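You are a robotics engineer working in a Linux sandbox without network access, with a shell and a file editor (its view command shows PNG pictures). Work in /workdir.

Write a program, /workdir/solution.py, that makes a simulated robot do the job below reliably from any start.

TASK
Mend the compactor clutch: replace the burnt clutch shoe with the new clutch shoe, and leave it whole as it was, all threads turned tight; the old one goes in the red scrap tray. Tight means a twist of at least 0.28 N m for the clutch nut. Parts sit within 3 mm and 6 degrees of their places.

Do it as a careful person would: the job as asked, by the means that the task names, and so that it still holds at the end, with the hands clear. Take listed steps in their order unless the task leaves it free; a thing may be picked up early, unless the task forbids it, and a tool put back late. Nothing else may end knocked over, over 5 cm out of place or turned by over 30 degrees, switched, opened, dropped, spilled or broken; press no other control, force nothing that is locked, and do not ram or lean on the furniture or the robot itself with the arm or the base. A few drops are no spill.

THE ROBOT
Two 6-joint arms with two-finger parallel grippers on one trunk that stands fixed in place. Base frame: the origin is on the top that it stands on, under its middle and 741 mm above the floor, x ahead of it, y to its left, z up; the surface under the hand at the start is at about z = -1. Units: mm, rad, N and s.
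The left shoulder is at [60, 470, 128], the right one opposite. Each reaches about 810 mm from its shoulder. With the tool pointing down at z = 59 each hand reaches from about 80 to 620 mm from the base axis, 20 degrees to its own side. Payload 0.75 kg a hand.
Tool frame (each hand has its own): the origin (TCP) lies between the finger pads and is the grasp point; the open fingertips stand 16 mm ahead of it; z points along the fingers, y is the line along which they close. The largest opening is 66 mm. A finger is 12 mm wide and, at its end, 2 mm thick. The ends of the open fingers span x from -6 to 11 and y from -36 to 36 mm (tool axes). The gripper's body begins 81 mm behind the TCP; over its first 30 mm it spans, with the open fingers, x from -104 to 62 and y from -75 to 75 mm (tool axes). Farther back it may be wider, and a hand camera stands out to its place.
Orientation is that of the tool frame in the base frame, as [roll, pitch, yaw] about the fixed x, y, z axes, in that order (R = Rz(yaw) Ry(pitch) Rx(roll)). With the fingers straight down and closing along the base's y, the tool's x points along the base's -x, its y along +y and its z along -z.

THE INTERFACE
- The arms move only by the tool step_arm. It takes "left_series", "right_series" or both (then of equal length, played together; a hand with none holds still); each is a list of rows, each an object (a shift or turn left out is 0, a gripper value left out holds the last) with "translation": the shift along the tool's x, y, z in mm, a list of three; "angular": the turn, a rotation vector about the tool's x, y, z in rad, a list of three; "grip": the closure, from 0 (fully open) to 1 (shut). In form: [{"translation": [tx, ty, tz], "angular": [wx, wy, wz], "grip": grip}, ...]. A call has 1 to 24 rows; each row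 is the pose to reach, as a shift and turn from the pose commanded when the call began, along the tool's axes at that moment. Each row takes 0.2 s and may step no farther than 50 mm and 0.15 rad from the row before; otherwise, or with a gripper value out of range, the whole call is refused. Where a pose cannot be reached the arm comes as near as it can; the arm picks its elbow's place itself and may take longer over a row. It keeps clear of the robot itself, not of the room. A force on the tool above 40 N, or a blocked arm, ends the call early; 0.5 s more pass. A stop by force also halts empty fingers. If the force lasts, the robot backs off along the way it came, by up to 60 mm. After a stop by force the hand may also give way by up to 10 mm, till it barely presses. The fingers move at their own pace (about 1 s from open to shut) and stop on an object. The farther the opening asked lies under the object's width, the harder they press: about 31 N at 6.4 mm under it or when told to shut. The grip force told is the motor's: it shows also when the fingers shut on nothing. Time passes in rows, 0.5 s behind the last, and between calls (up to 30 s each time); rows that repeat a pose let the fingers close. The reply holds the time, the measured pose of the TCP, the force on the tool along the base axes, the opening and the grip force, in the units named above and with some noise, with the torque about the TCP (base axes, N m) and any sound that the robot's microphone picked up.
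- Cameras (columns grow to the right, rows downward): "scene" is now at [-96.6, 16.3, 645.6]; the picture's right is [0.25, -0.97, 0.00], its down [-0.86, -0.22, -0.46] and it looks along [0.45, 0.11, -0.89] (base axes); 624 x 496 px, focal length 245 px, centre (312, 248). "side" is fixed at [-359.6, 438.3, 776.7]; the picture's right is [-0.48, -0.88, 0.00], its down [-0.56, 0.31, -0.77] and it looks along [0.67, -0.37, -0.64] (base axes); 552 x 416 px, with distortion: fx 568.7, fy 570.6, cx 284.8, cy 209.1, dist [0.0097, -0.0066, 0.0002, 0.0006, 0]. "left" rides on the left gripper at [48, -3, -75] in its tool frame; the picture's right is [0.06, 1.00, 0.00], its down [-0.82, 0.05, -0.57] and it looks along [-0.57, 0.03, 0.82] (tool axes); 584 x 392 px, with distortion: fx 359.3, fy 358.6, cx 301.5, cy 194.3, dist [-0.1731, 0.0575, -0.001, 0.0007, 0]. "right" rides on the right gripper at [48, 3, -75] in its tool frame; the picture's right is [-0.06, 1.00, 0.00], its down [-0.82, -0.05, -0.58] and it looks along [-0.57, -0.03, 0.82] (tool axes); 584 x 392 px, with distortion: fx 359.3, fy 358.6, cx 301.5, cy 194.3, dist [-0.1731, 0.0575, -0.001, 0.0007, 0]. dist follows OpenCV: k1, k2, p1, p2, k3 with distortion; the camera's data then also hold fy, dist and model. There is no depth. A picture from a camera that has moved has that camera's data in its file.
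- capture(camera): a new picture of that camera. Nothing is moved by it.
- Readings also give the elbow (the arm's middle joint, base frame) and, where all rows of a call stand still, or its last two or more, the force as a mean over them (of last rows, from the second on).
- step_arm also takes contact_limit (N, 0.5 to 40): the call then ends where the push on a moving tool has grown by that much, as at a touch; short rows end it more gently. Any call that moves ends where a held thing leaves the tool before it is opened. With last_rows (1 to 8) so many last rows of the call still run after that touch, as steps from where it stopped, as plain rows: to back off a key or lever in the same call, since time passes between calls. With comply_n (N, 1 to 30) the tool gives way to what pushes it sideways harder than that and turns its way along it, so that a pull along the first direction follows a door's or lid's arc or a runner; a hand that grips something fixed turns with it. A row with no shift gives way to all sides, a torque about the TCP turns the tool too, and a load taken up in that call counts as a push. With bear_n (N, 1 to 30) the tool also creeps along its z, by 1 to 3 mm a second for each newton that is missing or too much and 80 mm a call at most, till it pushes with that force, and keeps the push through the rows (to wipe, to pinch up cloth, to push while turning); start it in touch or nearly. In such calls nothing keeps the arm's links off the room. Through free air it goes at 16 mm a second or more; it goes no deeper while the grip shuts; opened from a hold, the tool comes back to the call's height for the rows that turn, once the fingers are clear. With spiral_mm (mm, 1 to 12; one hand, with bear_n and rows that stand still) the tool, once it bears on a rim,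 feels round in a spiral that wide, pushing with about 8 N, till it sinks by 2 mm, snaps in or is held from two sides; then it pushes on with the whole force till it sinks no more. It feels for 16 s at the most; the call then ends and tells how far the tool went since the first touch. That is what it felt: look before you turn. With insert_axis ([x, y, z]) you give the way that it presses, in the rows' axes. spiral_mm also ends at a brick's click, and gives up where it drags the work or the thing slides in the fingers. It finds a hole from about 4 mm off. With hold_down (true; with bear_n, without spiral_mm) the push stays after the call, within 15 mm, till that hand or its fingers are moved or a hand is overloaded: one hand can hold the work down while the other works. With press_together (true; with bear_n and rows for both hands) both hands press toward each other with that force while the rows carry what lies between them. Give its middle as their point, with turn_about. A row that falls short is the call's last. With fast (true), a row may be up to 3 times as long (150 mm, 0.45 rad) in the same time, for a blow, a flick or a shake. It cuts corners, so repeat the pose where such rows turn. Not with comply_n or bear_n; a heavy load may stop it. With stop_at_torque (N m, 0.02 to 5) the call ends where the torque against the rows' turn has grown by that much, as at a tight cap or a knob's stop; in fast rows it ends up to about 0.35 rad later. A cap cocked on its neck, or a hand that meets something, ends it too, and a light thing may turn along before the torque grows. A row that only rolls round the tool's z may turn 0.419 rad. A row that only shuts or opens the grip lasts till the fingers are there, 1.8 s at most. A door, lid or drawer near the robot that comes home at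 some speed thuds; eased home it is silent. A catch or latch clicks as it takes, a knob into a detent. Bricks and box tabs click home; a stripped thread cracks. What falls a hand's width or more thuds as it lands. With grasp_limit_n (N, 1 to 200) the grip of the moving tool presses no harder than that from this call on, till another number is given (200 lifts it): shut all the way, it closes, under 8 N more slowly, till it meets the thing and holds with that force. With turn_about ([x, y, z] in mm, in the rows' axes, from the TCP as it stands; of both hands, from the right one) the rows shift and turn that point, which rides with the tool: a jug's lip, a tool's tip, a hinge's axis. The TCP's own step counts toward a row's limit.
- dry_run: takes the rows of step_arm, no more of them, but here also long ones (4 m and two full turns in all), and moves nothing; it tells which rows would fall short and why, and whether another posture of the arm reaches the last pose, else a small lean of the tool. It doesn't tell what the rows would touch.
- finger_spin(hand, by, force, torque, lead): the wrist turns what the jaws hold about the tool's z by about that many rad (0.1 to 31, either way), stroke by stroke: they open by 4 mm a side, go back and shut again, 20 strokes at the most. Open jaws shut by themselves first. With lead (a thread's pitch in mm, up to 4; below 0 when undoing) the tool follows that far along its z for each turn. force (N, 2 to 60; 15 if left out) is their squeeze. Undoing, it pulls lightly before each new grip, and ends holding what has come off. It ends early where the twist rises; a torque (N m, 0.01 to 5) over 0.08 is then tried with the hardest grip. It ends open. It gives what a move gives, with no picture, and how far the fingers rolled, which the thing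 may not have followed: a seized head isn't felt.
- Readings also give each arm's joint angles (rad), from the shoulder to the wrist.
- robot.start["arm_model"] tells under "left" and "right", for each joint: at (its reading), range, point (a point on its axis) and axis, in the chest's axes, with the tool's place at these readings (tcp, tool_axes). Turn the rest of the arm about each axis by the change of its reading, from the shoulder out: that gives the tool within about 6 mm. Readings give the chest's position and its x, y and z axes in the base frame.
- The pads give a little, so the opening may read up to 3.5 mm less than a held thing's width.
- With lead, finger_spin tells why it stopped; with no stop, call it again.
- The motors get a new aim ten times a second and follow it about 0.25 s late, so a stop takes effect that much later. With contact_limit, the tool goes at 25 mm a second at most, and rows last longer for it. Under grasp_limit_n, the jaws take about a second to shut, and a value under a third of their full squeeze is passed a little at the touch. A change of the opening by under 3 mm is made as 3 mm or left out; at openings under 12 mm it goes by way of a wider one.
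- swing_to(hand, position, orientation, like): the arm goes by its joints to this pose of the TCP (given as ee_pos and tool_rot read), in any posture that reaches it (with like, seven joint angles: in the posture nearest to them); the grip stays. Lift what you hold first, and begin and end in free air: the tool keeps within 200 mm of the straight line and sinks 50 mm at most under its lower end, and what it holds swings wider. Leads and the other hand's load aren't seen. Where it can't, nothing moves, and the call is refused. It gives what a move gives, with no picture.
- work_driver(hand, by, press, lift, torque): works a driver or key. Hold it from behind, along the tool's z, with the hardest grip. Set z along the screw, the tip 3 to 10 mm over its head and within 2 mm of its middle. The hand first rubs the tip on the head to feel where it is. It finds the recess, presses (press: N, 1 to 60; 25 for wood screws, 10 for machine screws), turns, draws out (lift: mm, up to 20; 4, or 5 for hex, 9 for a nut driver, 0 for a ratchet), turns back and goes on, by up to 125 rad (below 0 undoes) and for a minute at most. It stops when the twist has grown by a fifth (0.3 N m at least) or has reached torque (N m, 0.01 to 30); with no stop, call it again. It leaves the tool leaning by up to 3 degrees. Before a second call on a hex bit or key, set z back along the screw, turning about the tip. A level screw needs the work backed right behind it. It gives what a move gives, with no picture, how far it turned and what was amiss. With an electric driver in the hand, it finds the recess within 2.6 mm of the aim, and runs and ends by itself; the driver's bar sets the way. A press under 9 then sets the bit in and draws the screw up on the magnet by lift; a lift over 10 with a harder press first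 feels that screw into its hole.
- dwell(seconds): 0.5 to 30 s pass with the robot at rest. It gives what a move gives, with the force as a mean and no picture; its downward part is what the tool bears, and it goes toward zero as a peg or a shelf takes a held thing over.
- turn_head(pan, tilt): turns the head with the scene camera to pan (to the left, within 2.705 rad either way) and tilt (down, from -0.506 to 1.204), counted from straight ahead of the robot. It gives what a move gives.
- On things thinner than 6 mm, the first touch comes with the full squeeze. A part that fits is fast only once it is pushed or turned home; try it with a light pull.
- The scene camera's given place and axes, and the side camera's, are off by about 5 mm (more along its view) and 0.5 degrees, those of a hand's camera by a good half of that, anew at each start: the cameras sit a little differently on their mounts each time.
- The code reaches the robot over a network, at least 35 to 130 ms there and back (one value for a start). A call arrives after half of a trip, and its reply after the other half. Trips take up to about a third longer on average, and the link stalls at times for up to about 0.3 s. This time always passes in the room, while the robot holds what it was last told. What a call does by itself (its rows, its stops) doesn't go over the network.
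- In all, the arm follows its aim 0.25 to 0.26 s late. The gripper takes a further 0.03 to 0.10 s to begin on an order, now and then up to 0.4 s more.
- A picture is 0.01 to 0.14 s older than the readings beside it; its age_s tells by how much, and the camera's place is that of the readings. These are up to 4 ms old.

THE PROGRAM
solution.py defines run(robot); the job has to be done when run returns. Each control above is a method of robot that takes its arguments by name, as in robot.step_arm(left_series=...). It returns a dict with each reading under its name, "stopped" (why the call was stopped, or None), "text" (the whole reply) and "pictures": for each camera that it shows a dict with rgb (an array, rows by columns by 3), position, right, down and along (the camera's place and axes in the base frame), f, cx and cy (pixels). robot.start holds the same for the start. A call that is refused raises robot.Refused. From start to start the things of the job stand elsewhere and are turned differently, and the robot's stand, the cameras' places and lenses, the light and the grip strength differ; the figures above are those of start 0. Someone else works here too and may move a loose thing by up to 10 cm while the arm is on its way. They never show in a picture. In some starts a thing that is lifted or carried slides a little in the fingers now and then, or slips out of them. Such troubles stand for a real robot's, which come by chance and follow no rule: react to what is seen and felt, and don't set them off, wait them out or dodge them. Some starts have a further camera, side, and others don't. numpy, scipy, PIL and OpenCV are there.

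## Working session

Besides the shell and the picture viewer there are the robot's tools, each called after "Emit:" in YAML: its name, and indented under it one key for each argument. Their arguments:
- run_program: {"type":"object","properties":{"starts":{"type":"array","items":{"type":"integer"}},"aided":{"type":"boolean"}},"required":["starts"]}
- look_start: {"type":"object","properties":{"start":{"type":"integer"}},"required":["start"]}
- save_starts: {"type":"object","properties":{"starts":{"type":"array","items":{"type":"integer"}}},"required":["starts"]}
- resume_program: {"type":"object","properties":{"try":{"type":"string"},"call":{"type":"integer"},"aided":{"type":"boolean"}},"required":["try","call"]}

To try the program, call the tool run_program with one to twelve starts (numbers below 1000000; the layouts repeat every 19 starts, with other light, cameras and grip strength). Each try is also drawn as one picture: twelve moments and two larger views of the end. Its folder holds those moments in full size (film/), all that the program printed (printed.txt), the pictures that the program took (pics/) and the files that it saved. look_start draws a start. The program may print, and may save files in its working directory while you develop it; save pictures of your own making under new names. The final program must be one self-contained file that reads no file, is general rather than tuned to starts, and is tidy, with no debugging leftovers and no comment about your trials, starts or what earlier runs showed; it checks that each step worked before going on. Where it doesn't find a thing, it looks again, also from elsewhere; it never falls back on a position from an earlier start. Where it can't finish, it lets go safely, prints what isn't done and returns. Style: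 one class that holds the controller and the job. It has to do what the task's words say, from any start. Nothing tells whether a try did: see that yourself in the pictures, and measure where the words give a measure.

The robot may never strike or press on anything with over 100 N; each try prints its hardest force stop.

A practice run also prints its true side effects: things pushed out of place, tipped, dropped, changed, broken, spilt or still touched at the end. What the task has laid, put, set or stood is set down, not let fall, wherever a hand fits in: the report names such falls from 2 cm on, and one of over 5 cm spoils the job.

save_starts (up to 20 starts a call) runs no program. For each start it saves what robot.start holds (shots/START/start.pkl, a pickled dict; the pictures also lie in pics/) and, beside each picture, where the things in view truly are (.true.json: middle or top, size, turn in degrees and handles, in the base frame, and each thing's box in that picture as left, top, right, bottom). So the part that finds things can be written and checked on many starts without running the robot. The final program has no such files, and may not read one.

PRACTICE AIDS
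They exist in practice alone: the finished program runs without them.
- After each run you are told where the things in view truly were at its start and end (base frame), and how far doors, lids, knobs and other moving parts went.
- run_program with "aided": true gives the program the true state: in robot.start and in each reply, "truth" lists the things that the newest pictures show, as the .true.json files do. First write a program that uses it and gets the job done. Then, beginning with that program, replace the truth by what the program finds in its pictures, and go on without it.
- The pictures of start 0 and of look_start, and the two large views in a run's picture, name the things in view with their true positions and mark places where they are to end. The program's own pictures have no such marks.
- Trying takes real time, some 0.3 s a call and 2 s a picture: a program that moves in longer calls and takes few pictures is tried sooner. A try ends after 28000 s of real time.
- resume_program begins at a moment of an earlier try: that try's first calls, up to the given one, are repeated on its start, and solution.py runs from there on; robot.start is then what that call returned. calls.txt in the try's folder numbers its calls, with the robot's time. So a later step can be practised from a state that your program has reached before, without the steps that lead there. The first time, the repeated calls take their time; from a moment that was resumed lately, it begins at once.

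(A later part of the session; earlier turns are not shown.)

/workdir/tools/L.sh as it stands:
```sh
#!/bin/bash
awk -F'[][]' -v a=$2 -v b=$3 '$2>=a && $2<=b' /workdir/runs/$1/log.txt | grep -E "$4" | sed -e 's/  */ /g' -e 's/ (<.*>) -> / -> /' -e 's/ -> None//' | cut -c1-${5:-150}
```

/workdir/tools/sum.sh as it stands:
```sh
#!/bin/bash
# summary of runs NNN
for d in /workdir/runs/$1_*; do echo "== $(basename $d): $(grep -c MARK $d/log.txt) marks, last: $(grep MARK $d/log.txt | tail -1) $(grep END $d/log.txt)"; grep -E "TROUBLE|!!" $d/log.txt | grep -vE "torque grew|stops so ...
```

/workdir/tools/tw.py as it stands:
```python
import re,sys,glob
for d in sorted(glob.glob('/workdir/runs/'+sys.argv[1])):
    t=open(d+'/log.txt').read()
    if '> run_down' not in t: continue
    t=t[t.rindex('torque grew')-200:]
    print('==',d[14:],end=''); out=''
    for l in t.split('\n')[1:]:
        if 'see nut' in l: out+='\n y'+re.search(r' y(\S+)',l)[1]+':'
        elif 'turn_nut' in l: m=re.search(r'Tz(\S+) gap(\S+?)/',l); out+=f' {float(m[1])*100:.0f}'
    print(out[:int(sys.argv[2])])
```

Emit:
run_program:
  starts: [112,113,114,115,116,117,118,119,120,121,122,128]

```text
start 112: the program ran to its end; ended at 1386 s after 772 calls; force stops 0; side effects: none; picture: runs/047_start112/film.png
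truly, at the start (base frame, mm): clutch shoe middle [8.0, -205.0, 1.0], turned -81.0 degrees; clutch drum middle [230.0, -187.0, 70.0], turned -103.0 degrees; belt sheave middle [230.0, -187.0, 88.0], turned -103.0 degrees; cup washer middle [230.0, -187.0, 104.0], turned -103.0 degrees; clutch nut middle [230.0, -187.0, 114.0], turned 157.0 degrees; red scrap tray top [377.0, 86.0, -5.0], turned -99.0 degrees; leaflet middle [467.0, -362.0, 123.0], turned -109.0 degrees; spanner middle [279.0, -431.0, 10.0], turned -103.0 degrees
truly, at the end (base frame, mm): clutch shoe middle [192.0, -178.0, 47.0], turned 166.0 degrees; shoe cover middle [230.0, -187.0, 66.0], turned -104.0 degrees; clutch drum middle [230.0, -188.0, 70.0], turned -107.0 degrees; belt sheave middle [230.0, -187.0, 88.0], turned -17.0 degrees; cup washer middle [230.0, -187.0, 104.0], turned -116.0 degrees; clutch nut middle [230.0, -187.0, 113.0], turned 46.0 degrees; burnt clutch shoe middle [387.0, 81.0, 5.0], turned -101.0 degrees; red scrap tray top [378.0, 85.0, -5.0], turned -99.0 degrees; spanner middle [279.0, -431.0, 10.0], turned -103.0 degrees; leaflet middle [467.0, -362.0, 123.0], turned -109.0 degrees

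start 113: the program ran to its end; ended at 1329 s after 788 calls; force stops 0; side effects: none; picture: runs/047_start113/film.png
truly, at the start (base frame, mm): clutch shoe middle [94.0, -22.0, 5.0], turned 29.0 degrees; clutch drum middle [252.0, 72.0, 74.0], turned -78.0 degrees; belt sheave middle [252.0, 72.0, 92.0], turned -78.0 degrees; cup washer middle [252.0, 72.0, 108.0], turned -78.0 degrees; clutch nut middle [252.0, 72.0, 120.0], turned -136.0 degrees; red scrap tray top [268.0, 382.0, -1.0], turned -74.0 degrees; scrap tray middle [268.0, 382.0, 12.0], turned -74.0 degrees; leaflet middle [529.0, 213.0, 127.0], turned -81.0 degrees
truly, at the end (base frame, mm): clutch shoe middle [214.0, 63.0, 51.0], turned -169.0 degrees; clutch drum middle [252.0, 71.0, 74.0], turned -51.0 degrees; belt sheave middle [252.0, 71.0, 92.0], turned -109.0 degrees; cup washer middle [252.0, 71.0, 108.0], turned -62.0 degrees; clutch nut middle [252.0, 72.0, 117.0], turned 163.0 degrees; burnt clutch shoe middle [267.0, 381.0, 9.0], turned -74.0 degrees; red scrap tray top [268.0, 382.0, -1.0], turned -74.0 degrees; scrap tray middle [268.0, 382.0, 12.0], turned -74.0 degrees; leaflet middle [529.0, 213.0, 127.0], turned -81.0 degrees; spanner middle [401.0, -127.0, 14.0], turned -78.0 degrees

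start 114: the program ran to its end; ended at 1313 s after 765 calls; force stops 0; side effects: none; picture: runs/047_start114/film.png
truly, at the start (base frame, mm): clutch shoe middle [263.0, -234.0, 9.0], turned 38.0 degrees; clutch drum middle [315.0, 45.0, 78.0], turned -76.0 degrees; belt sheave middle [315.0, 45.0, 96.0], turned -76.0 degrees; cup washer middle [315.0, 45.0, 112.0], turned -76.0 degrees; clutch nut middle [315.0, 45.0, 122.0], turned 52.0 degrees; red scrap tray top [319.0, 356.0, 3.0], turned -72.0 degrees; scrap tray middle [319.0, 356.0, 17.0], turned -72.0 degrees; spanner middle [473.0, -147.0, 18.0], turned -75.0 degrees; leaflet middle [620.0, 23.0, 132.0], turned -70.0 degrees
truly, at the end (base frame, mm): clutch shoe middle [278.0, 36.0, 55.0], turned -166.0 degrees; clutch drum middle [316.0, 45.0, 78.0], turned -46.0 degrees; belt sheave middle [316.0, 45.0, 96.0], turned -80.0 degrees; cup washer middle [315.0, 45.0, 112.0], turned -94.0 degrees; clutch nut middle [315.0, 45.0, 121.0], turned -10.0 degrees; burnt clutch shoe middle [317.0, 354.0, 13.0], turned -69.0 degrees; red scrap tray top [320.0, 355.0, 3.0], turned -72.0 degrees; scrap tray middle [320.0, 355.0, 17.0], turned -72.0 degrees; spanner middle [473.0, -147.0, 18.0], turned -75.0 degrees

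start 115: the program ran to its end; ended at 1475 s after 805 calls; force stops 0; side effects: none; picture: runs/047_start115/film.png
truly, at the start (base frame, mm): clutch shoe middle [252.0, 15.0, 0.0], turned -62.0 degrees; clutch drum middle [325.0, -87.0, 69.0], turned -75.0 degrees; belt sheave middle [325.0, -87.0, 87.0], turned -75.0 degrees; cup washer middle [325.0, -87.0, 103.0], turned -75.0 degrees; clutch nut middle [325.0, -87.0, 112.0], turned -75.0 degrees; red scrap tray top [325.0, 224.0, -6.0], turned -71.0 degrees; scrap tray middle [325.0, 224.0, 8.0], turned -71.0 degrees; leaflet middle [591.0, -103.0, 123.0], turned -77.0 degrees; spanner middle [485.0, -277.0, 9.0], turned -75.0 degrees
truly, at the end (base frame, mm): clutch shoe middle [288.0, -97.0, 46.0], turned -165.0 degrees; clutch shoe middle [335.0, -50.0, 46.0], turned 75.0 degrees; shoe cover middle [326.0, -87.0, 65.0], turned -73.0 degrees; clutch drum middle [326.0, -87.0, 69.0], turned -77.0 degrees; belt sheave middle [326.0, -87.0, 87.0], turned -84.0 degrees; cup washer middle [326.0, -87.0, 103.0], turned -87.0 degrees; clutch nut middle [325.0, -87.0, 112.0], turned 157.0 degrees; burnt clutch shoe middle [328.0, 216.0, 4.0], turned -71.0 degrees; red scrap tray top [325.0, 224.0, -6.0], turned -71.0 degrees; scrap tray middle [325.0, 224.0, 8.0], turned -71.0 degrees; spanner middle [485.0, -277.0, 9.0], turned -75.0 degrees

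start 116: the program ran to its end; ended at 1448 s after 826 calls; force stops 0; side effects: none; picture: runs/047_start116/film.png
truly, at the start (base frame, mm): clutch shoe middle [421.0, 5.0, 8.0], turned -23.0 degrees; clutch drum middle [372.0, -115.0, 77.0], turned -80.0 degrees; belt sheave middle [372.0, -115.0, 95.0], turned -80.0 degrees; cup washer middle [372.0, -115.0, 111.0], turned -80.0 degrees; clutch nut middle [372.0, -115.0, 120.0], turned -80.0 degrees; red scrap tray top [399.0, 194.0, 2.0], turned -76.0 degrees; scrap tray middle [399.0, 194.0, 16.0], turned -76.0 degrees; spanner middle [514.0, -319.0, 17.0], turned -80.0 degrees; leaflet middle [673.0, -85.0, 131.0], turned -83.0 degrees
truly, at the end (base frame, mm): clutch shoe middle [334.0, -122.0, 54.0], turned -170.0 degrees; clutch shoe middle [397.0, -144.0, 54.0], turned -50.0 degrees; clutch shoe middle [385.0, -79.0, 54.0], turned 70.0 degrees; clutch drum middle [372.0, -115.0, 77.0], turned -82.0 degrees; belt sheave middle [372.0, -115.0, 95.0], turned -81.0 degrees; cup washer middle [372.0, -115.0, 111.0], turned -92.0 degrees; clutch nut middle [372.0, -115.0, 120.0], turned 156.0 degrees; burnt clutch shoe middle [404.0, 191.0, 12.0], turned -75.0 degrees; red scrap tray top [399.0, 194.0, 2.0], turned -76.0 degrees; spanner middle [514.0, -319.0, 17.0], turned -80.0 degrees; scrap tray middle [399.0, 194.0, 16.0], turned -76.0 degrees

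start 117: the program ran to its end; ended at 1196 s after 697 calls; force stops 0; side effects: none; picture: runs/047_start117/film.png
truly, at the start (base frame, mm): clutch shoe middle [236.0, -73.0, 9.0], turned 154.0 degrees; clutch drum middle [336.0, -111.0, 78.0], turned -93.0 degrees; belt sheave middle [336.0, -111.0, 96.0], turned -93.0 degrees; cup washer middle [336.0, -111.0, 112.0], turned -93.0 degrees; clutch nut middle [336.0, -111.0, 123.0], turned 32.0 degrees; red scrap tray top [432.0, 184.0, 3.0], turned -89.0 degrees; scrap tray middle [432.0, 184.0, 17.0], turned -89.0 degrees; spanner middle [429.0, -342.0, 18.0], turned -93.0 degrees; leaflet middle [623.0, -250.0, 132.0], turned -96.0 degrees
truly, at the end (base frame, mm): clutch shoe middle [297.0, -109.0, 55.0], turned 177.0 degrees; clutch shoe middle [353.0, -146.0, 55.0], turned -63.0 degrees; shoe cover middle [336.0, -111.0, 74.0], turned -92.0 degrees; clutch drum middle [336.0, -111.0, 78.0], turned -99.0 degrees; belt sheave middle [336.0, -111.0, 96.0], turned -94.0 degrees; cup washer middle [336.0, -111.0, 112.0], turned -110.0 degrees; clutch nut middle [336.0, -111.0, 121.0], turned -18.0 degrees; burnt clutch shoe middle [445.0, 180.0, 13.0], turned -90.0 degrees; red scrap tray top [432.0, 184.0, 3.0], turned -89.0 degrees; spanner middle [429.0, -342.0, 18.0], turned -93.0 degrees; scrap tray middle [432.0, 184.0, 17.0], turned -89.0 degrees; leaflet middle [623.0, -250.0, 132.0], turned -96.0 degrees

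start 118: the program ran to its end; ended at 1249 s after 719 calls; force stops 0; side effects: none; picture: runs/047_start118/film.png
truly, at the start (base frame, mm): clutch shoe middle [10.0, -127.0, 3.0], turned -130.0 degrees; clutch drum middle [295.0, -30.0, 72.0], turned -103.0 degrees; belt sheave middle [295.0, -30.0, 90.0], turned -103.0 degrees; cup washer middle [295.0, -30.0, 106.0], turned -103.0 degrees; clutch nut middle [295.0, -30.0, 117.0], turned 85.0 degrees; red scrap tray top [441.0, 244.0, -3.0], turned -99.0 degrees; scrap tray middle [441.0, 244.0, 10.0], turned -99.0 degrees; spanner middle [347.0, -273.0, 12.0], turned -103.0 degrees; leaflet middle [539.0, -158.0, 125.0], turned -103.0 degrees
truly, at the end (base frame, mm): clutch shoe middle [258.0, -21.0, 49.0], turned 167.0 degrees; clutch drum middle [295.0, -30.0, 72.0], turned -107.0 degrees; belt sheave middle [295.0, -30.0, 90.0], turned -104.0 degrees; cup washer middle [295.0, -30.0, 106.0], turned -115.0 degrees; clutch nut middle [295.0, -30.0, 114.0], turned 52.0 degrees; burnt clutch shoe middle [455.0, 241.0, 7.0], turned -100.0 degrees; red scrap tray top [441.0, 244.0, -3.0], turned -99.0 degrees; spanner middle [347.0, -273.0, 12.0], turned -103.0 degrees; scrap tray middle [441.0, 244.0, 10.0], turned -99.0 degrees; leaflet middle [539.0, -158.0, 125.0], turned -103.0 degrees

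start 119: the program ran to its end; ended at 1362 s after 770 calls; force stops 0; side effects: none; picture: runs/047_start119/film.png
truly, at the start (base frame, mm): clutch shoe middle [462.0, 39.0, 9.0], turned 75.0 degrees; clutch drum middle [361.0, -63.0, 78.0], turned -88.0 degrees; belt sheave middle [361.0, -63.0, 96.0], turned -88.0 degrees; cup washer middle [361.0, -63.0, 112.0], turned -88.0 degrees; clutch nut middle [361.0, -63.0, 123.0], turned 106.0 degrees; red scrap tray top [431.0, 239.0, 3.0], turned -84.0 degrees; scrap tray middle [431.0, 239.0, 16.0], turned -84.0 degrees; spanner middle [473.0, -284.0, 18.0], turned -88.0 degrees; leaflet middle [644.0, -123.0, 132.0], turned -93.0 degrees
truly, at the end (base frame, mm): clutch shoe middle [322.0, -64.0, 55.0], turned -178.0 degrees; clutch shoe middle [381.0, -96.0, 55.0], turned -58.0 degrees; clutch shoe middle [379.0, -29.0, 55.0], turned 62.0 degrees; shoe cover middle [361.0, -63.0, 74.0], turned -83.0 degrees; clutch drum middle [361.0, -63.0, 78.0], turned -89.0 degrees; belt sheave middle [361.0, -62.0, 96.0], turned -88.0 degrees; cup washer middle [360.0, -63.0, 112.0], turned -102.0 degrees; clutch nut middle [361.0, -63.0, 121.0], turned 100.0 degrees; burnt clutch shoe middle [436.0, 237.0, 13.0], turned -80.0 degrees; red scrap tray top [431.0, 239.0, 3.0], turned -84.0 degrees; spanner middle [473.0, -284.0, 18.0], turned -88.0 degrees; scrap tray middle [431.0, 239.0, 16.0], turned -84.0 degrees

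start 120: the program ran to its end; ended at 1438 s after 802 calls; force stops 0; side effects: none; picture: runs/047_start120/film.png
truly, at the start (base frame, mm): clutch shoe middle [210.0, -254.0, 1.0], turned -20.0 degrees; clutch drum middle [266.0, -21.0, 70.0], turned -78.0 degrees; belt sheave middle [266.0, -21.0, 88.0], turned -78.0 degrees; cup washer middle [266.0, -21.0, 104.0], turned -78.0 degrees; clutch nut middle [266.0, -21.0, 116.0], turned -133.0 degrees; red scrap tray top [279.0, 290.0, -5.0], turned -74.0 degrees; spanner middle [417.0, -218.0, 10.0], turned -77.0 degrees; scrap tray middle [279.0, 290.0, 8.0], turned -74.0 degrees; leaflet middle [560.0, -9.0, 123.0], turned -73.0 degrees
truly, at the end (base frame, mm): clutch shoe middle [228.0, -29.0, 47.0], turned -168.0 degrees; clutch drum middle [266.0, -21.0, 70.0], turned -78.0 degrees; belt sheave middle [267.0, -21.0, 88.0], turned -75.0 degrees; cup washer middle [266.0, -20.0, 104.0], turned -151.0 degrees; clutch nut middle [266.0, -21.0, 113.0], turned 179.0 degrees; burnt clutch shoe middle [275.0, 283.0, 5.0], turned -75.0 degrees; red scrap tray top [279.0, 290.0, -5.0], turned -74.0 degrees; scrap tray middle [279.0, 290.0, 8.0], turned -74.0 degrees; spanner middle [417.0, -218.0, 10.0], turned -77.0 degrees

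start 121: the program ran to its end; ended at 1471 s after 800 calls; force stops 0; side effects: none; picture: runs/047_start121/film.png
truly, at the start (base frame, mm): clutch shoe middle [167.0, -228.0, 3.0], turned -109.0 degrees; clutch drum middle [251.0, -79.0, 72.0], turned -102.0 degrees; belt sheave middle [251.0, -79.0, 90.0], turned -102.0 degrees; cup washer middle [251.0, -79.0, 106.0], turned -102.0 degrees; clutch nut middle [251.0, -79.0, 118.0], turned 163.0 degrees; red scrap tray top [389.0, 199.0, -3.0], turned -98.0 degrees; leaflet middle [526.0, -191.0, 126.0], turned -102.0 degrees; spanner middle [309.0, -320.0, 12.0], turned -101.0 degrees; scrap tray middle [389.0, 199.0, 11.0], turned -98.0 degrees
truly, at the end (base frame, mm): clutch shoe middle [213.0, -71.0, 49.0], turned 168.0 degrees; shoe cover middle [251.0, -78.0, 68.0], turned -76.0 degrees; clutch drum middle [251.0, -78.0, 72.0], turned -99.0 degrees; belt sheave middle [251.0, -78.0, 90.0], turned -103.0 degrees; cup washer middle [251.0, -79.0, 106.0], turned -109.0 degrees; clutch nut middle [251.0, -79.0, 115.0], turned 120.0 degrees; burnt clutch shoe middle [393.0, 202.0, 7.0], turned -99.0 degrees; red scrap tray top [390.0, 199.0, -3.0], turned -98.0 degrees; spanner middle [309.0, -320.0, 12.0], turned -101.0 degrees; leaflet middle [526.0, -191.0, 126.0], turned -102.0 degrees; scrap tray middle [390.0, 199.0, 11.0], turned -98.0 degrees

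start 122: the program ran to its end; ended at 1347 s after 734 calls; force stops 0; side effects: none; picture: runs/047_start122/film.png
truly, at the start (base frame, mm): clutch shoe middle [52.0, -192.0, 5.0], turned 58.0 degrees; clutch drum middle [274.0, -63.0, 74.0], turned -104.0 degrees; belt sheave middle [274.0, -63.0, 92.0], turned -104.0 degrees; cup washer middle [274.0, -63.0, 108.0], turned -104.0 degrees; clutch nut middle [274.0, -63.0, 117.0], turned -104.0 degrees; red scrap tray top [426.0, 207.0, -1.0], turned -100.0 degrees; leaflet middle [527.0, -230.0, 128.0], turned -107.0 degrees; spanner middle [320.0, -307.0, 14.0], turned -104.0 degrees; scrap tray middle [426.0, 207.0, 13.0], turned -100.0 degrees
truly, at the end (base frame, mm): clutch shoe middle [237.0, -54.0, 51.0], turned 165.0 degrees; clutch shoe middle [301.0, -36.0, 51.0], turned 46.0 degrees; clutch drum middle [274.0, -63.0, 74.0], turned -108.0 degrees; belt sheave middle [274.0, -63.0, 92.0], turned -139.0 degrees; cup washer middle [274.0, -63.0, 108.0], turned -86.0 degrees; clutch nut middle [274.0, -63.0, 117.0], turned 102.0 degrees; burnt clutch shoe middle [425.0, 202.0, 9.0], turned -100.0 degrees; red scrap tray top [426.0, 207.0, -1.0], turned -100.0 degrees; spanner middle [320.0, -307.0, 14.0], turned -104.0 degrees; leaflet middle [527.0, -230.0, 128.0], turned -107.0 degrees; scrap tray middle [426.0, 207.0, 13.0], turned -100.0 degrees

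start 128: the program ran to its end; ended at 1302 s after 742 calls; force stops 0; side effects: none; picture: runs/047_start128/film.png
truly, at the start (base frame, mm): clutch shoe middle [95.0, 37.0, 4.0], turned -110.0 degrees; clutch drum middle [252.0, 99.0, 73.0], turned -75.0 degrees; belt sheave middle [252.0, 99.0, 91.0], turned -75.0 degrees; cup washer middle [252.0, 99.0, 107.0], turned -75.0 degrees; clutch nut middle [252.0, 99.0, 116.0], turned -75.0 degrees; red scrap tray top [254.0, 410.0, -2.0], turned -71.0 degrees; scrap tray middle [254.0, 410.0, 11.0], turned -71.0 degrees; leaflet middle [533.0, 162.0, 127.0], turned -76.0 degrees
truly, at the end (base frame, mm): clutch shoe middle [214.0, 89.0, 50.0], turned -166.0 degrees; clutch drum middle [252.0, 100.0, 73.0], turned -77.0 degrees; belt sheave middle [252.0, 99.0, 91.0], turned -79.0 degrees; cup washer middle [252.0, 99.0, 107.0], turned -87.0 degrees; clutch nut middle [252.0, 99.0, 116.0], turned 109.0 degrees; burnt clutch shoe middle [249.0, 410.0, 8.0], turned -69.0 degrees; red scrap tray top [254.0, 410.0, -2.0], turned -71.0 degrees; scrap tray middle [254.0, 410.0, 11.0], turned -71.0 degrees; leaflet middle [533.0, 162.0, 127.0], turned -76.0 degrees
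```

```bash
cd /workdir; tools/sum.sh 047 2>&1 | cut -c1-150 | grep -v '!! force' ; tools/sum.sh 047 | grep '!! force' | wc -l; python3 tools/tw.py '047_*' 500 | grep -v ':$' | awk '/^==/{if(l)print h, f, "...", l; h=$0; f=""; next} {if(f=="")f=$0; l=$0} END{print h,f,"...",l}'
```

```text
== 047_start112: 12 marks, last: [535] MARK nut on the clutch t=924 [772] END real 1381 cpu 52
[552]  TROUBLE in start_thread the nut sits askew in the fingers | r [ -2.6  -0.1 162.5] t0.1 F[0.3 0.9 1.4] Tz0.01 gap18.0/32.9 part[ -1.4   1.8 145.
[583]  TROUBLE in start_thread the nut sits askew in the fingers | r [ -1.6   0.  162.9] t0.4 F[0.  0.7 0.8] Tz0.01 gap18.0/33.2 part[ -0.4   1.4 144.
== 047_start113: 12 marks, last: [581] MARK nut on the clutch t=934 [788] END real 1371 cpu 53
[403]  TROUBLE in travel the cover slipped from the fingers | l [ 44.1 523.7  60.8] t0.7 F[-0.1  0.9 -1.7] Tz-0.03 gap0.0/23.1
== 047_start114: 12 marks, last: [550] MARK nut on the clutch t=891 [765] END real 1383 cpu 37
== 047_start115: 12 marks, last: [616] MARK nut on the clutch t=1085 [805] END real 1506 cpu 103
[316] TROUBLE in take the burnt shoe is no longer where it was | l [-148.5   43.5   45.4] t1.0 F[ 0.6 -2.1  0.4] Tz0.05 gap38.9/0.0
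== 047_start116: 12 marks, last: [585] MARK nut on the clutch t=952 [826] END real 1543 cpu 33
== 047_start117: 12 marks, last: [516] MARK nut on the clutch t=818 [697] END real 1245 cpu 30
== 047_start118: 12 marks, last: [538] MARK nut on the clutch t=890 [719] END real 1264 cpu 49
== 047_start119: 12 marks, last: [557] MARK nut on the clutch t=927 [770] END real 1405 cpu 50
== 047_start120: 12 marks, last: [534] MARK nut on the clutch t=877 [802] END real 1664 cpu 56
[487]  TROUBLE in travel the washer slipped from the fingers | r [  29.1 -145.1   55.6] t1.7 F[ 0.3 -0.2 -1.7] Tz-0.02 gap4.9/0.1
== 047_start121: 12 marks, last: [551] MARK nut on the clutch t=939 [800] END real 1634 cpu 69
[89]  TROUBLE in slide the nut slipped from the fingers | r [  0.4   0.3 157.8] t0.3 F[ 0.1 -0.3 -0.6] Tz0.01 gap0.0/15.8
== 047_start122: 12 marks, last: [537] MARK nut on the clutch t=940 [734] END real 1365 cpu 54
== 047_start128: 12 marks, last: [555] MARK nut on the clutch t=928 [742] END real 1340 cpu 49
6
== 047_start112 -30  y73.7: 32 36 46 45 ...  y50.5: 34 47 50 38
== 047_start113 -34  y70.2: 35 37 41 51 ...  y46.3: 32 49 43 43
== 047_start114 -40  y72.2: 27 40 43 40 ...  y51.6: 32 43 42 47
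== 047_start115 -35  y63.4: 20 34 45 42 ...  y39.6: 38 48 45 47
== 047_start116 -26  y57.7: 35 31 36 36 ...  y36.8: 29 34 28 31
== 047_start117 -34  y65.6: 27 34 37 44 ...  y44.5: 40 47 45 56
== 047_start118 -41  y75.3: 37 41 59 44 ...  y54.8: 41 42 38 42
== 047_start119 -22  y63.8: 35 43 40 32 ...  y42.4: 41 48 42 43
== 047_start120 -13  y80.4: 32 32 33 28 ...  y60.1: 31 34 28 32
== 047_start121 -29  y80.6: 17 28 25 23 ...  y61.1: 26 33 31 30
== 047_start122 -28  y68.3: 28 34 50 45 ...  y44.8: 33 51 48 46
== 047_start128 -36  y70.2: 18 38 38 36 ...  y50.3: 27 42 47 44
```

```bash
cd /workdir && cat dev/twist5.py; cat tools/tw.py; cat tools/tight.py; for r in runs/045_*; do echo $r; cat $r/printed.txt | cut -c1-300 | head -8; done
```

```text
class Tw5(Tw4):
    """Backs a tight nut off by a third of a turn, and has the job's own steps tighten it again."""
    def test(self):
        nut = self.nut; nut.pose = self.find(nut)
        arm, grip, _, _ = self.plan(nut, SEAT); self.approach(arm, nut, grip)
        self.refit(self.look(arm), nut, 6, (0.015, 0.015))
        self.slow(arm, 3.5, 0)
        for _ in range(2):
            self.grip_nut(arm, -1); F = self.reading[arm.name + '_gripper_force']; self.lean(arm, self.tool(arm)); self.turn_nut(arm, -2.1); self.let_go(arm)
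            print('grip', F, 'loosened', self.yaw())
        self.run_down(arm); print('run down', self.yaw()); t = self.reading['time']
        self.pull_tight(arm); print('tight', self.yaw(), 'in %.0f s' % (self.reading['time'] - t))
def run(robot):
    Tw5(robot).run()
import re,sys,glob
for d in sorted(glob.glob('/workdir/runs/'+sys.argv[1])):
    t=open(d+'/log.txt').read()
    if '> run_down' not in t: continue
    t=t[t.rindex('torque grew')-200:]
    print('==',d[14:],end=''); out=''
    for l in t.split('\n')[1:]:
        if 'see nut' in l: out+='\n y'+re.search(r' y(\S+)',l)[1]+':'
        elif 'turn_nut' in l: m=re.search(r'Tz(\S+) gap(\S+?)/',l); out+=f' {float(m[1])*100:.0f}'
    print(out[:int(sys.argv[2])])
# tight.py NNN: idle twist, and the peak twists of each tightening grip
import sys,glob,re
for d in sorted(glob.glob(f'/workdir/runs/{sys.argv[1]}_*')):
    t=open(d+'/log.txt').read()
    if '> pull_tight' not in t: print(d[14:],'no tightening'); continue
    out=[]
    for g in t[t.index('> pull_tight'):].split('grasp nut')[1:]:
        z=[float(x) for x in re.findall(r'turn_nut.*? Tz(\S+)',g)]; f=re.search(r'gap\S+/(\S+)',g)[1]
        out.append(f'grip {f} n{len(z)} {z[-4:]}')
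    print(d[14:],*out)
runs/045_start1076
grip 20.1 loosened => 2.6 (true -118)
grip 19.5 loosened => 2.8 (true -237)
run down => -6.2 (true -6)
tight => 16.6 (true 16) in 299 s
runs/045_start14
grip 27.6 loosened => 1.1 (true -119)
grip 28.1 loosened => 1.1 (true -239)
run down => -10.4 (true -10)
tight => 18.9 (true 19) in 196 s
runs/045_start58
grip 32.6 loosened => 1.4 (true -118)
grip 33.0 loosened => 2.5 (true -238)
run down => -6.9 (true -7)
tight => 21.6 (true 22) in 156 s
runs/045_start69
grip 32.7 loosened => 1.4 (true -119)
grip 32.8 loosened => 1.6 (true -239)
run down => -7.8 (true -9)
tight => 22.4 (true 22) in 167 s
runs/045_start71
grip 22.3 loosened => 1.9 (true -118)
grip 21.4 loosened => 2.1 (true -238)
run down => -8.1 (true -8)
tight => 14.6 (true 15) in 273 s
```

```bash
cd /workdir && tools/L.sh 047_start112 535 625 'held|see nut|settle|grasp|plan|TROUBLE' 170; grep -h -A1 'see nut' runs/04[67]_*/log.txt runs/03[78]_*/log.txt | grep held | sed 's/  */ /g; s/\[ /[/g' | awk '{gsub(/[][]/,""); print sqrt($3*$3+$4*$4), $3, $4, $6}' | sort -n | tail -12
```

```text
[537] see nut:up sup 0.86 n 98 [-142.2 42.6 1.3] y29.9 t0.2
[537] plan nut on the clutch () -> (right grip(w19.1 back[-0. -0. 1.] rest0 c0.0) on the clutch None) | r [-148.1 3.9 45.7] t0.5 F[1.3 0.1 0.9] Tz0.05 gap66.0/0.0
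[542] see nut sup 0.89 n 108 [-142.5 43.2 1.2] y29.9 t0.3
[544] settle x2 miss 1.00 | r [-141.9 44.1 32.5] t0.1 F[ 0.6 1.7 -0.2] Tz0.05 gap41.0/0.0
[545] settle x0 miss 0.83 | r [-142.2 42.5 18.8] t0.1 F[-0.7 0.9 1.1] Tz0.0 gap41.0/0.1
[546] grasp nut | r [-143.2 41.2 17.3] t0.5 F[ 0.2 -0.1 1.2] Tz0.01 gap18.0/33.4
[552] see nut sup 0.97 n 87 [ -1.4 1.8 145.9] y17.7 t0.6
[552] held [-2.42 -0.03 16.19] t0.9 change [-0.23 -0.48 0.12] [ 0.16 -0.73 -0.09] True
[552] TROUBLE in start_thread the nut sits askew in the fingers | r [ -2.6 -0.1 162.5] t0.1 F[0.3 0.9 1.4] Tz0.01 gap18.0/32.9 part[ -1.4 1.8 145.9]
[558] see nut sup 0.97 n 88 [-146.4 30.6 16.5] y29.7 t0.6
[558] held [-2.33 -0.05 16.11] t0.7 change [ 0.08 -0.02 -0.08] [-0.36 0.17 -0.08] True
[570] see nut:up sup 0.92 n 106 [-145. 30.8 1.2] y29.3 t0.4
[570] plan nut on the clutch -> (right grip(w19.1 back[-0. -0. 1.] rest0 c0.0) on the clutch None) | r [-127.2 -1.5 50.3] t0.4 F[-0.5 1.3 -0.9] Tz0.0 gap66.0/0.0
[574] see nut sup 0.93 n 114 [-145.9 31. 0.8] y29.1 t0.3
[575] settle x1 miss 0.48 | r [-146.1 30.7 32.2] t0.6 F[ 0.9 -0.1 0.8] Tz0.02 gap41.0/0.0
[576] settle x0 miss 0.64 | r [-146.2 30.8 19.3] t0.4 F[-0.7 0. 0.2] Tz0.0 gap41.0/0.1
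[577] grasp nut | r [-145.9 29.4 18.7] t0.5 F[ 0.1 -1.5 0.2] Tz-0.01 gap18.0/33.3
[583] see nut sup 0.97 n 88 [ -0.4 1.4 144.8] y-42.9 t0.9
[583] held [-2.1 -0.04 17.66] t1.1 change [-0.59 0.71 -0.27] [ 0.83 -0.05 -0.31] True
[583] TROUBLE in start_thread the nut sits askew in the fingers | r [ -1.6 0. 162.9] t0.4 F[0. 0.7 0.8] Tz0.01 gap18.0/33.2 part[ -0.4 1.4 144.8]
[588] see nut sup 0.98 n 90 [-145.6 29.7 17. ] y-29.8 t0.6
[588] held [-2.04 -0.07 17.58] t0.9 change [ 0.06 -0.02 -0.08] [-0.26 -0.17 0.17] True
[599] see nut:up sup 0.88 n 103 [-146.9 31.7 1.7] y-30.2 t0.4
[599] plan nut on the clutch -> (right grip(w19.1 back[-0. -0. 1.] rest0 c0.0) on the clutch None) | r [-176. 7.9 49.7] t0.1 F[ 0.8 1.7 -0.3] Tz0.02 gap66.0/0.1
[603] see nut sup 0.90 n 107 [-146.2 32.2 1.1] y-30.1 t0.8
[604] settle x1 miss 0.55 | r [-146.1 32.1 33. ] t0.6 F[ 0.2 -2. 0.8] Tz-0.04 gap41.0/0.1
[606] settle x1 miss 0.34 | r [-146.3 32.5 18.1] t0.7 F[ 0.1 1. -0.2] Tz0.02 gap41.0/0.0
[607] grasp nut | r [-146.5 32.9 18. ] t0.6 F[-0.7 2.3 0.5] Tz-0.03 gap18.0/33.0
[613] see nut sup 0.97 n 89 [ -1.4 0.8 145.4] y17.5 t0.8
[613] held [-0.58 0. 17.05] t0.8 change [-0.12 0.63 0.15] [ 0.79 -0.45 0.01] True
[616] settle x1 miss 0.25 | r [ 0.7 0.4 149. ] t0.1 F[1.5 2. 0.5] Tz-0.01 gap18.0/32.9 part[ 0.2 0. 131.9]
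1.24326 -1.24 -0.09 t0.9
1.25004 1.25 0.01 t0.6
1.26004 -1.26 -0.01 t0.2
1.31015 1.31 0.02 t0.3
1.35636 1.34 -0.21 t0.3
1.56157 1.56 -0.07 t5.3
1.82025 -1.82 0.03 t0.7
2.0412 -2.04 -0.07 t0.9
2.10038 -2.1 -0.04 t1.1
2.33054 -2.33 -0.05 t0.7
2.42019 -2.42 -0.03 t0.9
4.48028 4.48 -0.05 t25.3
```

Emit:
run_program:
  starts: [123,124,125,126,127,129,130,131,132,133,134,135]

```text
start 123: the program ran to its end; ended at 1303 s after 738 calls; force stops 0; side effects: none; picture: runs/048_start123/film.png
truly, at the start (base frame, mm): clutch shoe middle [256.0, -199.0, 0.0], turned 50.0 degrees; clutch drum middle [242.0, -60.0, 69.0], turned -89.0 degrees; belt sheave middle [242.0, -60.0, 87.0], turned -89.0 degrees; cup washer middle [242.0, -60.0, 103.0], turned -89.0 degrees; clutch nut middle [242.0, -60.0, 114.0], turned -22.0 degrees; red scrap tray top [316.0, 241.0, -6.0], turned -85.0 degrees; spanner middle [351.0, -283.0, 9.0], turned -89.0 degrees; scrap tray middle [316.0, 241.0, 8.0], turned -85.0 degrees; leaflet middle [557.0, -75.0, 123.0], turned -86.0 degrees
truly, at the end (base frame, mm): clutch shoe middle [203.0, -61.0, 46.0], turned -179.0 degrees; clutch drum middle [242.0, -60.0, 69.0], turned -92.0 degrees; belt sheave middle [242.0, -61.0, 87.0], turned -91.0 degrees; cup washer middle [242.0, -60.0, 103.0], turned -101.0 degrees; clutch nut middle [242.0, -60.0, 112.0], turned -58.0 degrees; burnt clutch shoe middle [311.0, 243.0, 4.0], turned -84.0 degrees; red scrap tray top [316.0, 241.0, -6.0], turned -85.0 degrees; spanner middle [351.0, -283.0, 9.0], turned -89.0 degrees; scrap tray middle [316.0, 241.0, 8.0], turned -85.0 degrees

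start 124: the program ran to its end; ended at 1333 s after 757 calls; force stops 0; side effects: none; picture: runs/048_start124/film.png
truly, at the start (base frame, mm): clutch shoe middle [197.0, -382.0, 9.0], turned 133.0 degrees; clutch drum middle [270.0, -142.0, 78.0], turned -103.0 degrees; belt sheave middle [270.0, -142.0, 96.0], turned -103.0 degrees; cup washer middle [270.0, -142.0, 112.0], turned -103.0 degrees; clutch nut middle [270.0, -142.0, 121.0], turned -103.0 degrees; red scrap tray top [414.0, 133.0, 3.0], turned -99.0 degrees; spanner middle [323.0, -385.0, 18.0], turned -102.0 degrees; leaflet middle [576.0, -155.0, 131.0], turned -105.0 degrees; scrap tray middle [414.0, 133.0, 16.0], turned -99.0 degrees
truly, at the end (base frame, mm): clutch shoe middle [233.0, -134.0, 55.0], turned 167.0 degrees; clutch drum middle [271.0, -142.0, 78.0], turned -110.0 degrees; belt sheave middle [271.0, -142.0, 96.0], turned -101.0 degrees; cup washer middle [270.0, -142.0, 112.0], turned -117.0 degrees; clutch nut middle [270.0, -142.0, 121.0], turned 96.0 degrees; burnt clutch shoe middle [420.0, 128.0, 13.0], turned -100.0 degrees; red scrap tray top [415.0, 132.0, 3.0], turned -99.0 degrees; spanner middle [323.0, -385.0, 18.0], turned -102.0 degrees; scrap tray middle [415.0, 132.0, 16.0], turned -99.0 degrees; leaflet middle [576.0, -155.0, 131.0], turned -105.0 degrees

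start 125: the program ran to its end; ended at 1428 s after 767 calls; force stops 0; side effects: none; picture: runs/048_start125/film.png
truly, at the start (base frame, mm): clutch shoe middle [354.0, -232.0, 0.0], turned 166.0 degrees; clutch drum middle [310.0, -66.0, 69.0], turned -89.0 degrees; belt sheave middle [310.0, -66.0, 87.0], turned -89.0 degrees; cup washer middle [310.0, -66.0, 103.0], turned -89.0 degrees; clutch nut middle [310.0, -66.0, 115.0], turned -139.0 degrees; red scrap tray top [382.0, 236.0, -6.0], turned -85.0 degrees; scrap tray middle [382.0, 236.0, 8.0], turned -85.0 degrees; spanner middle [420.0, -288.0, 9.0], turned -88.0 degrees; leaflet middle [606.0, 15.0, 123.0], turned -88.0 degrees
truly, at the end (base frame, mm): clutch shoe middle [271.0, -66.0, 46.0], turned -178.0 degrees; clutch drum middle [310.0, -66.0, 69.0], turned -94.0 degrees; belt sheave middle [310.0, -65.0, 87.0], turned -89.0 degrees; cup washer middle [310.0, -66.0, 103.0], turned -96.0 degrees; clutch nut middle [310.0, -66.0, 112.0], turned 168.0 degrees; burnt clutch shoe middle [387.0, 231.0, 4.0], turned -85.0 degrees; red scrap tray top [382.0, 236.0, -6.0], turned -85.0 degrees; spanner middle [420.0, -288.0, 9.0], turned -88.0 degrees; scrap tray middle [382.0, 236.0, 8.0], turned -85.0 degrees

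start 126: the program ran to its end; ended at 1823 s after 906 calls; force stops 0; side effects: none; picture: runs/048_start126/film.png
truly, at the start (base frame, mm): clutch shoe middle [134.0, -227.0, 4.0], turned 48.0 degrees; clutch drum middle [267.0, -47.0, 73.0], turned -105.0 degrees; belt sheave middle [267.0, -47.0, 91.0], turned -105.0 degrees; cup washer middle [267.0, -47.0, 107.0], turned -105.0 degrees; clutch nut middle [267.0, -47.0, 116.0], turned -105.0 degrees; red scrap tray top [420.0, 222.0, -2.0], turned -101.0 degrees; leaflet middle [488.0, -207.0, 127.0], turned -100.0 degrees; spanner middle [311.0, -292.0, 13.0], turned -104.0 degrees; scrap tray middle [420.0, 222.0, 11.0], turned -101.0 degrees
truly, at the end (base frame, mm): clutch shoe middle [229.0, -37.0, 50.0], turned 165.0 degrees; clutch drum middle [267.0, -47.0, 73.0], turned -109.0 degrees; belt sheave middle [266.0, -47.0, 91.0], turned -105.0 degrees; cup washer middle [267.0, -47.0, 107.0], turned -124.0 degrees; clutch nut middle [267.0, -47.0, 116.0], turned 57.0 degrees; burnt clutch shoe middle [426.0, 224.0, 8.0], turned -100.0 degrees; red scrap tray top [421.0, 222.0, -2.0], turned -101.0 degrees; spanner middle [311.0, -292.0, 13.0], turned -104.0 degrees; leaflet middle [488.0, -207.0, 127.0], turned -100.0 degrees; scrap tray middle [421.0, 222.0, 11.0], turned -101.0 degrees

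start 127: the program ran to its end; ended at 1356 s after 754 calls; force stops 0; side effects: none; picture: runs/048_start127/film.png
truly, at the start (base frame, mm): clutch shoe middle [98.0, -293.0, 3.0], turned -112.0 degrees; clutch drum middle [310.0, -153.0, 72.0], turned -92.0 degrees; belt sheave middle [310.0, -153.0, 90.0], turned -92.0 degrees; cup washer middle [310.0, -153.0, 106.0], turned -92.0 degrees; clutch nut middle [310.0, -153.0, 115.0], turned -92.0 degrees; red scrap tray top [398.0, 144.0, -3.0], turned -88.0 degrees; spanner middle [408.0, -381.0, 12.0], turned -91.0 degrees
truly, at the end (base frame, mm): clutch shoe middle [271.0, -152.0, 49.0], turned 178.0 degrees; clutch drum middle [310.0, -153.0, 72.0], turned -62.0 degrees; belt sheave middle [309.0, -153.0, 90.0], turned -94.0 degrees; cup washer middle [310.0, -153.0, 106.0], turned -100.0 degrees; clutch nut middle [310.0, -153.0, 115.0], turned 100.0 degrees; burnt clutch shoe middle [410.0, 143.0, 7.0], turned -90.0 degrees; red scrap tray top [398.0, 144.0, -3.0], turned -88.0 degrees; spanner middle [408.0, -381.0, 12.0], turned -91.0 degrees; scrap tray middle [398.0, 144.0, 11.0], turned -88.0 degrees

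start 129: the program ran to its end; ended at 1821 s after 910 calls; force stops 0; side effects: none; picture: runs/048_start129/film.png
truly, at the start (base frame, mm): clutch shoe middle [342.0, 54.0, 9.0], turned 109.0 degrees; clutch drum middle [337.0, -71.0, 78.0], turned -76.0 degrees; belt sheave middle [337.0, -71.0, 96.0], turned -76.0 degrees; cup washer middle [337.0, -71.0, 112.0], turned -76.0 degrees; clutch nut middle [337.0, -71.0, 124.0], turned -112.0 degrees; red scrap tray top [342.0, 240.0, 3.0], turned -72.0 degrees; scrap tray middle [342.0, 240.0, 17.0], turned -72.0 degrees; spanner middle [494.0, -263.0, 18.0], turned -76.0 degrees; leaflet middle [630.0, -18.0, 132.0], turned -68.0 degrees
truly, at the end (base frame, mm): clutch shoe middle [300.0, -80.0, 55.0], turned -166.0 degrees; clutch shoe middle [364.0, -98.0, 55.0], turned -46.0 degrees; clutch shoe middle [348.0, -34.0, 55.0], turned 74.0 degrees; shoe cover middle [337.0, -71.0, 74.0], turned -77.0 degrees; clutch drum middle [337.0, -71.0, 78.0], turned -77.0 degrees; belt sheave middle [338.0, -71.0, 96.0], turned -79.0 degrees; cup washer middle [337.0, -71.0, 112.0], turned -91.0 degrees; clutch nut middle [337.0, -71.0, 121.0], turned -74.0 degrees; burnt clutch shoe middle [350.0, 247.0, 13.0], turned -70.0 degrees; red scrap tray top [342.0, 240.0, 3.0], turned -72.0 degrees; scrap tray middle [342.0, 240.0, 17.0], turned -72.0 degrees; spanner middle [503.0, -259.0, 18.0], turned -61.0 degrees

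start 130: the program ran to its end; ended at 1200 s after 701 calls; force stops 0; side effects: none; picture: runs/048_start130/film.png
truly, at the start (base frame, mm): clutch shoe middle [282.0, -289.0, 8.0], turned 174.0 degrees; clutch drum middle [309.0, 18.0, 77.0], turned -77.0 degrees; belt sheave middle [309.0, 18.0, 95.0], turned -77.0 degrees; cup washer middle [309.0, 18.0, 111.0], turned -77.0 degrees; clutch nut middle [309.0, 18.0, 122.0], turned 73.0 degrees; red scrap tray top [321.0, 328.0, 2.0], turned -73.0 degrees; scrap tray middle [321.0, 328.0, 15.0], turned -73.0 degrees; spanner middle [461.0, -179.0, 17.0], turned -77.0 degrees; leaflet middle [617.0, -7.0, 130.0], turned -86.0 degrees
truly, at the end (base frame, mm): clutch shoe middle [271.0, 9.0, 54.0], turned -168.0 degrees; clutch drum middle [309.0, 18.0, 77.0], turned -79.0 degrees; belt sheave middle [309.0, 17.0, 95.0], turned -85.0 degrees; cup washer middle [309.0, 18.0, 111.0], turned -93.0 degrees; clutch nut middle [309.0, 18.0, 120.0], turned 48.0 degrees; burnt clutch shoe middle [326.0, 332.0, 12.0], turned -75.0 degrees; red scrap tray top [321.0, 328.0, 2.0], turned -73.0 degrees; scrap tray middle [321.0, 328.0, 15.0], turned -73.0 degrees; spanner middle [461.0, -179.0, 17.0], turned -77.0 degrees

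start 131: the program ran to its end; ended at 1220 s after 700 calls; force stops 0; side effects: none; picture: runs/048_start131/film.png
truly, at the start (base frame, mm): clutch shoe middle [8.0, -205.0, 1.0], turned -81.0 degrees; clutch drum middle [229.0, -188.0, 70.0], turned -103.0 degrees; belt sheave middle [229.0, -188.0, 88.0], turned -103.0 degrees; cup washer middle [229.0, -188.0, 104.0], turned -103.0 degrees; clutch nut middle [229.0, -188.0, 114.0], turned 157.0 degrees; red scrap tray top [377.0, 86.0, -5.0], turned -99.0 degrees; spanner middle [279.0, -431.0, 10.0], turned -103.0 degrees; leaflet middle [467.0, -362.0, 123.0], turned -109.0 degrees
truly, at the end (base frame, mm): clutch shoe middle [192.0, -178.0, 47.0], turned 166.0 degrees; shoe cover middle [230.0, -187.0, 66.0], turned -104.0 degrees; clutch drum middle [230.0, -188.0, 70.0], turned -107.0 degrees; belt sheave middle [230.0, -187.0, 88.0], turned -105.0 degrees; cup washer middle [230.0, -187.0, 104.0], turned -116.0 degrees; clutch nut middle [229.0, -188.0, 113.0], turned 44.0 degrees; burnt clutch shoe middle [387.0, 77.0, 5.0], turned -101.0 degrees; red scrap tray top [377.0, 85.0, -5.0], turned -99.0 degrees; spanner middle [279.0, -431.0, 10.0], turned -103.0 degrees; leaflet middle [467.0, -362.0, 123.0], turned -109.0 degrees

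start 132: the program ran to its end; ended at 1308 s after 734 calls; force stops 0; side effects: none; picture: runs/048_start132/film.png
truly, at the start (base frame, mm): clutch shoe middle [94.0, -22.0, 5.0], turned 29.0 degrees; clutch drum middle [252.0, 72.0, 74.0], turned -78.0 degrees; belt sheave middle [252.0, 72.0, 92.0], turned -78.0 degrees; cup washer middle [252.0, 72.0, 108.0], turned -78.0 degrees; clutch nut middle [252.0, 72.0, 120.0], turned -136.0 degrees; red scrap tray top [268.0, 382.0, -1.0], turned -74.0 degrees; scrap tray middle [268.0, 382.0, 12.0], turned -74.0 degrees; leaflet middle [529.0, 213.0, 127.0], turned -81.0 degrees
truly, at the end (base frame, mm): clutch shoe middle [214.0, 63.0, 51.0], turned -168.0 degrees; clutch drum middle [252.0, 72.0, 74.0], turned -110.0 degrees; belt sheave middle [252.0, 72.0, 92.0], turned -170.0 degrees; cup washer middle [252.0, 72.0, 108.0], turned -91.0 degrees; clutch nut middle [252.0, 72.0, 117.0], turned 165.0 degrees; burnt clutch shoe middle [269.0, 381.0, 9.0], turned -74.0 degrees; red scrap tray top [268.0, 382.0, -1.0], turned -74.0 degrees; scrap tray middle [268.0, 382.0, 12.0], turned -74.0 degrees; leaflet middle [529.0, 213.0, 127.0], turned -81.0 degrees; spanner middle [401.0, -127.0, 14.0], turned -78.0 degrees

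start 133: the program ran to its end; ended at 1279 s after 706 calls; force stops 0; side effects: none; picture: runs/048_start133/film.png
truly, at the start (base frame, mm): clutch shoe middle [263.0, -234.0, 9.0], turned 38.0 degrees; clutch drum middle [315.0, 45.0, 78.0], turned -76.0 degrees; belt sheave middle [315.0, 45.0, 96.0], turned -76.0 degrees; cup washer middle [315.0, 45.0, 112.0], turned -76.0 degrees; clutch nut middle [315.0, 45.0, 122.0], turned 52.0 degrees; red scrap tray top [319.0, 356.0, 3.0], turned -72.0 degrees; scrap tray middle [319.0, 356.0, 17.0], turned -72.0 degrees; spanner middle [473.0, -147.0, 18.0], turned -75.0 degrees; leaflet middle [620.0, 23.0, 132.0], turned -70.0 degrees
truly, at the end (base frame, mm): clutch shoe middle [278.0, 35.0, 55.0], turned -166.0 degrees; clutch drum middle [316.0, 45.0, 78.0], turned -83.0 degrees; belt sheave middle [316.0, 45.0, 96.0], turned -79.0 degrees; cup washer middle [316.0, 45.0, 112.0], turned -89.0 degrees; clutch nut middle [315.0, 45.0, 121.0], turned -7.0 degrees; burnt clutch shoe middle [325.0, 362.0, 13.0], turned -70.0 degrees; red scrap tray top [319.0, 356.0, 3.0], turned -72.0 degrees; scrap tray middle [319.0, 356.0, 17.0], turned -72.0 degrees; spanner middle [473.0, -147.0, 18.0], turned -75.0 degrees

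start 134: the program ran to its end; ended at 1258 s after 719 calls; force stops 0; side effects: none; picture: runs/048_start134/film.png
truly, at the start (base frame, mm): clutch shoe middle [252.0, 15.0, 0.0], turned -62.0 degrees; clutch drum middle [325.0, -87.0, 69.0], turned -75.0 degrees; belt sheave middle [325.0, -87.0, 87.0], turned -75.0 degrees; cup washer middle [325.0, -87.0, 103.0], turned -75.0 degrees; clutch nut middle [325.0, -87.0, 112.0], turned -75.0 degrees; red scrap tray top [325.0, 224.0, -6.0], turned -71.0 degrees; scrap tray middle [325.0, 224.0, 8.0], turned -71.0 degrees; spanner middle [485.0, -277.0, 9.0], turned -75.0 degrees; leaflet middle [591.0, -104.0, 123.0], turned -77.0 degrees
truly, at the end (base frame, mm): clutch shoe middle [288.0, -97.0, 46.0], turned -165.0 degrees; clutch shoe middle [352.0, -114.0, 46.0], turned -45.0 degrees; clutch shoe middle [335.0, -50.0, 46.0], turned 75.0 degrees; clutch drum middle [325.0, -87.0, 69.0], turned -77.0 degrees; belt sheave middle [325.0, -86.0, 87.0], turned -105.0 degrees; cup washer middle [325.0, -87.0, 103.0], turned -87.0 degrees; clutch nut middle [325.0, -87.0, 112.0], turned 160.0 degrees; burnt clutch shoe middle [327.0, 213.0, 4.0], turned -75.0 degrees; red scrap tray top [325.0, 224.0, -6.0], turned -71.0 degrees; scrap tray middle [325.0, 224.0, 8.0], turned -71.0 degrees; spanner middle [485.0, -277.0, 9.0], turned -75.0 degrees

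start 135: the program ran to its end; ended at 1454 s after 814 calls; force stops 0; side effects: none; picture: runs/048_start135/film.png
truly, at the start (base frame, mm): clutch shoe middle [421.0, 5.0, 8.0], turned -23.0 degrees; clutch drum middle [372.0, -115.0, 77.0], turned -80.0 degrees; belt sheave middle [372.0, -115.0, 95.0], turned -80.0 degrees; cup washer middle [372.0, -115.0, 111.0], turned -80.0 degrees; clutch nut middle [372.0, -115.0, 120.0], turned -80.0 degrees; red scrap tray top [399.0, 194.0, 2.0], turned -76.0 degrees; scrap tray middle [399.0, 194.0, 16.0], turned -76.0 degrees; spanner middle [514.0, -319.0, 17.0], turned -80.0 degrees; leaflet middle [673.0, -85.0, 131.0], turned -83.0 degrees
truly, at the end (base frame, mm): clutch shoe middle [334.0, -122.0, 54.0], turned -170.0 degrees; clutch shoe middle [397.0, -144.0, 54.0], turned -50.0 degrees; clutch shoe middle [385.0, -79.0, 54.0], turned 70.0 degrees; clutch drum middle [372.0, -115.0, 77.0], turned -83.0 degrees; belt sheave middle [373.0, -114.0, 95.0], turned -78.0 degrees; cup washer middle [372.0, -115.0, 111.0], turned -89.0 degrees; clutch nut middle [372.0, -115.0, 120.0], turned 159.0 degrees; burnt clutch shoe middle [408.0, 192.0, 12.0], turned -75.0 degrees; red scrap tray top [400.0, 194.0, 2.0], turned -76.0 degrees; spanner middle [514.0, -319.0, 17.0], turned -80.0 degrees; scrap tray middle [400.0, 194.0, 16.0], turned -76.0 degrees
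```

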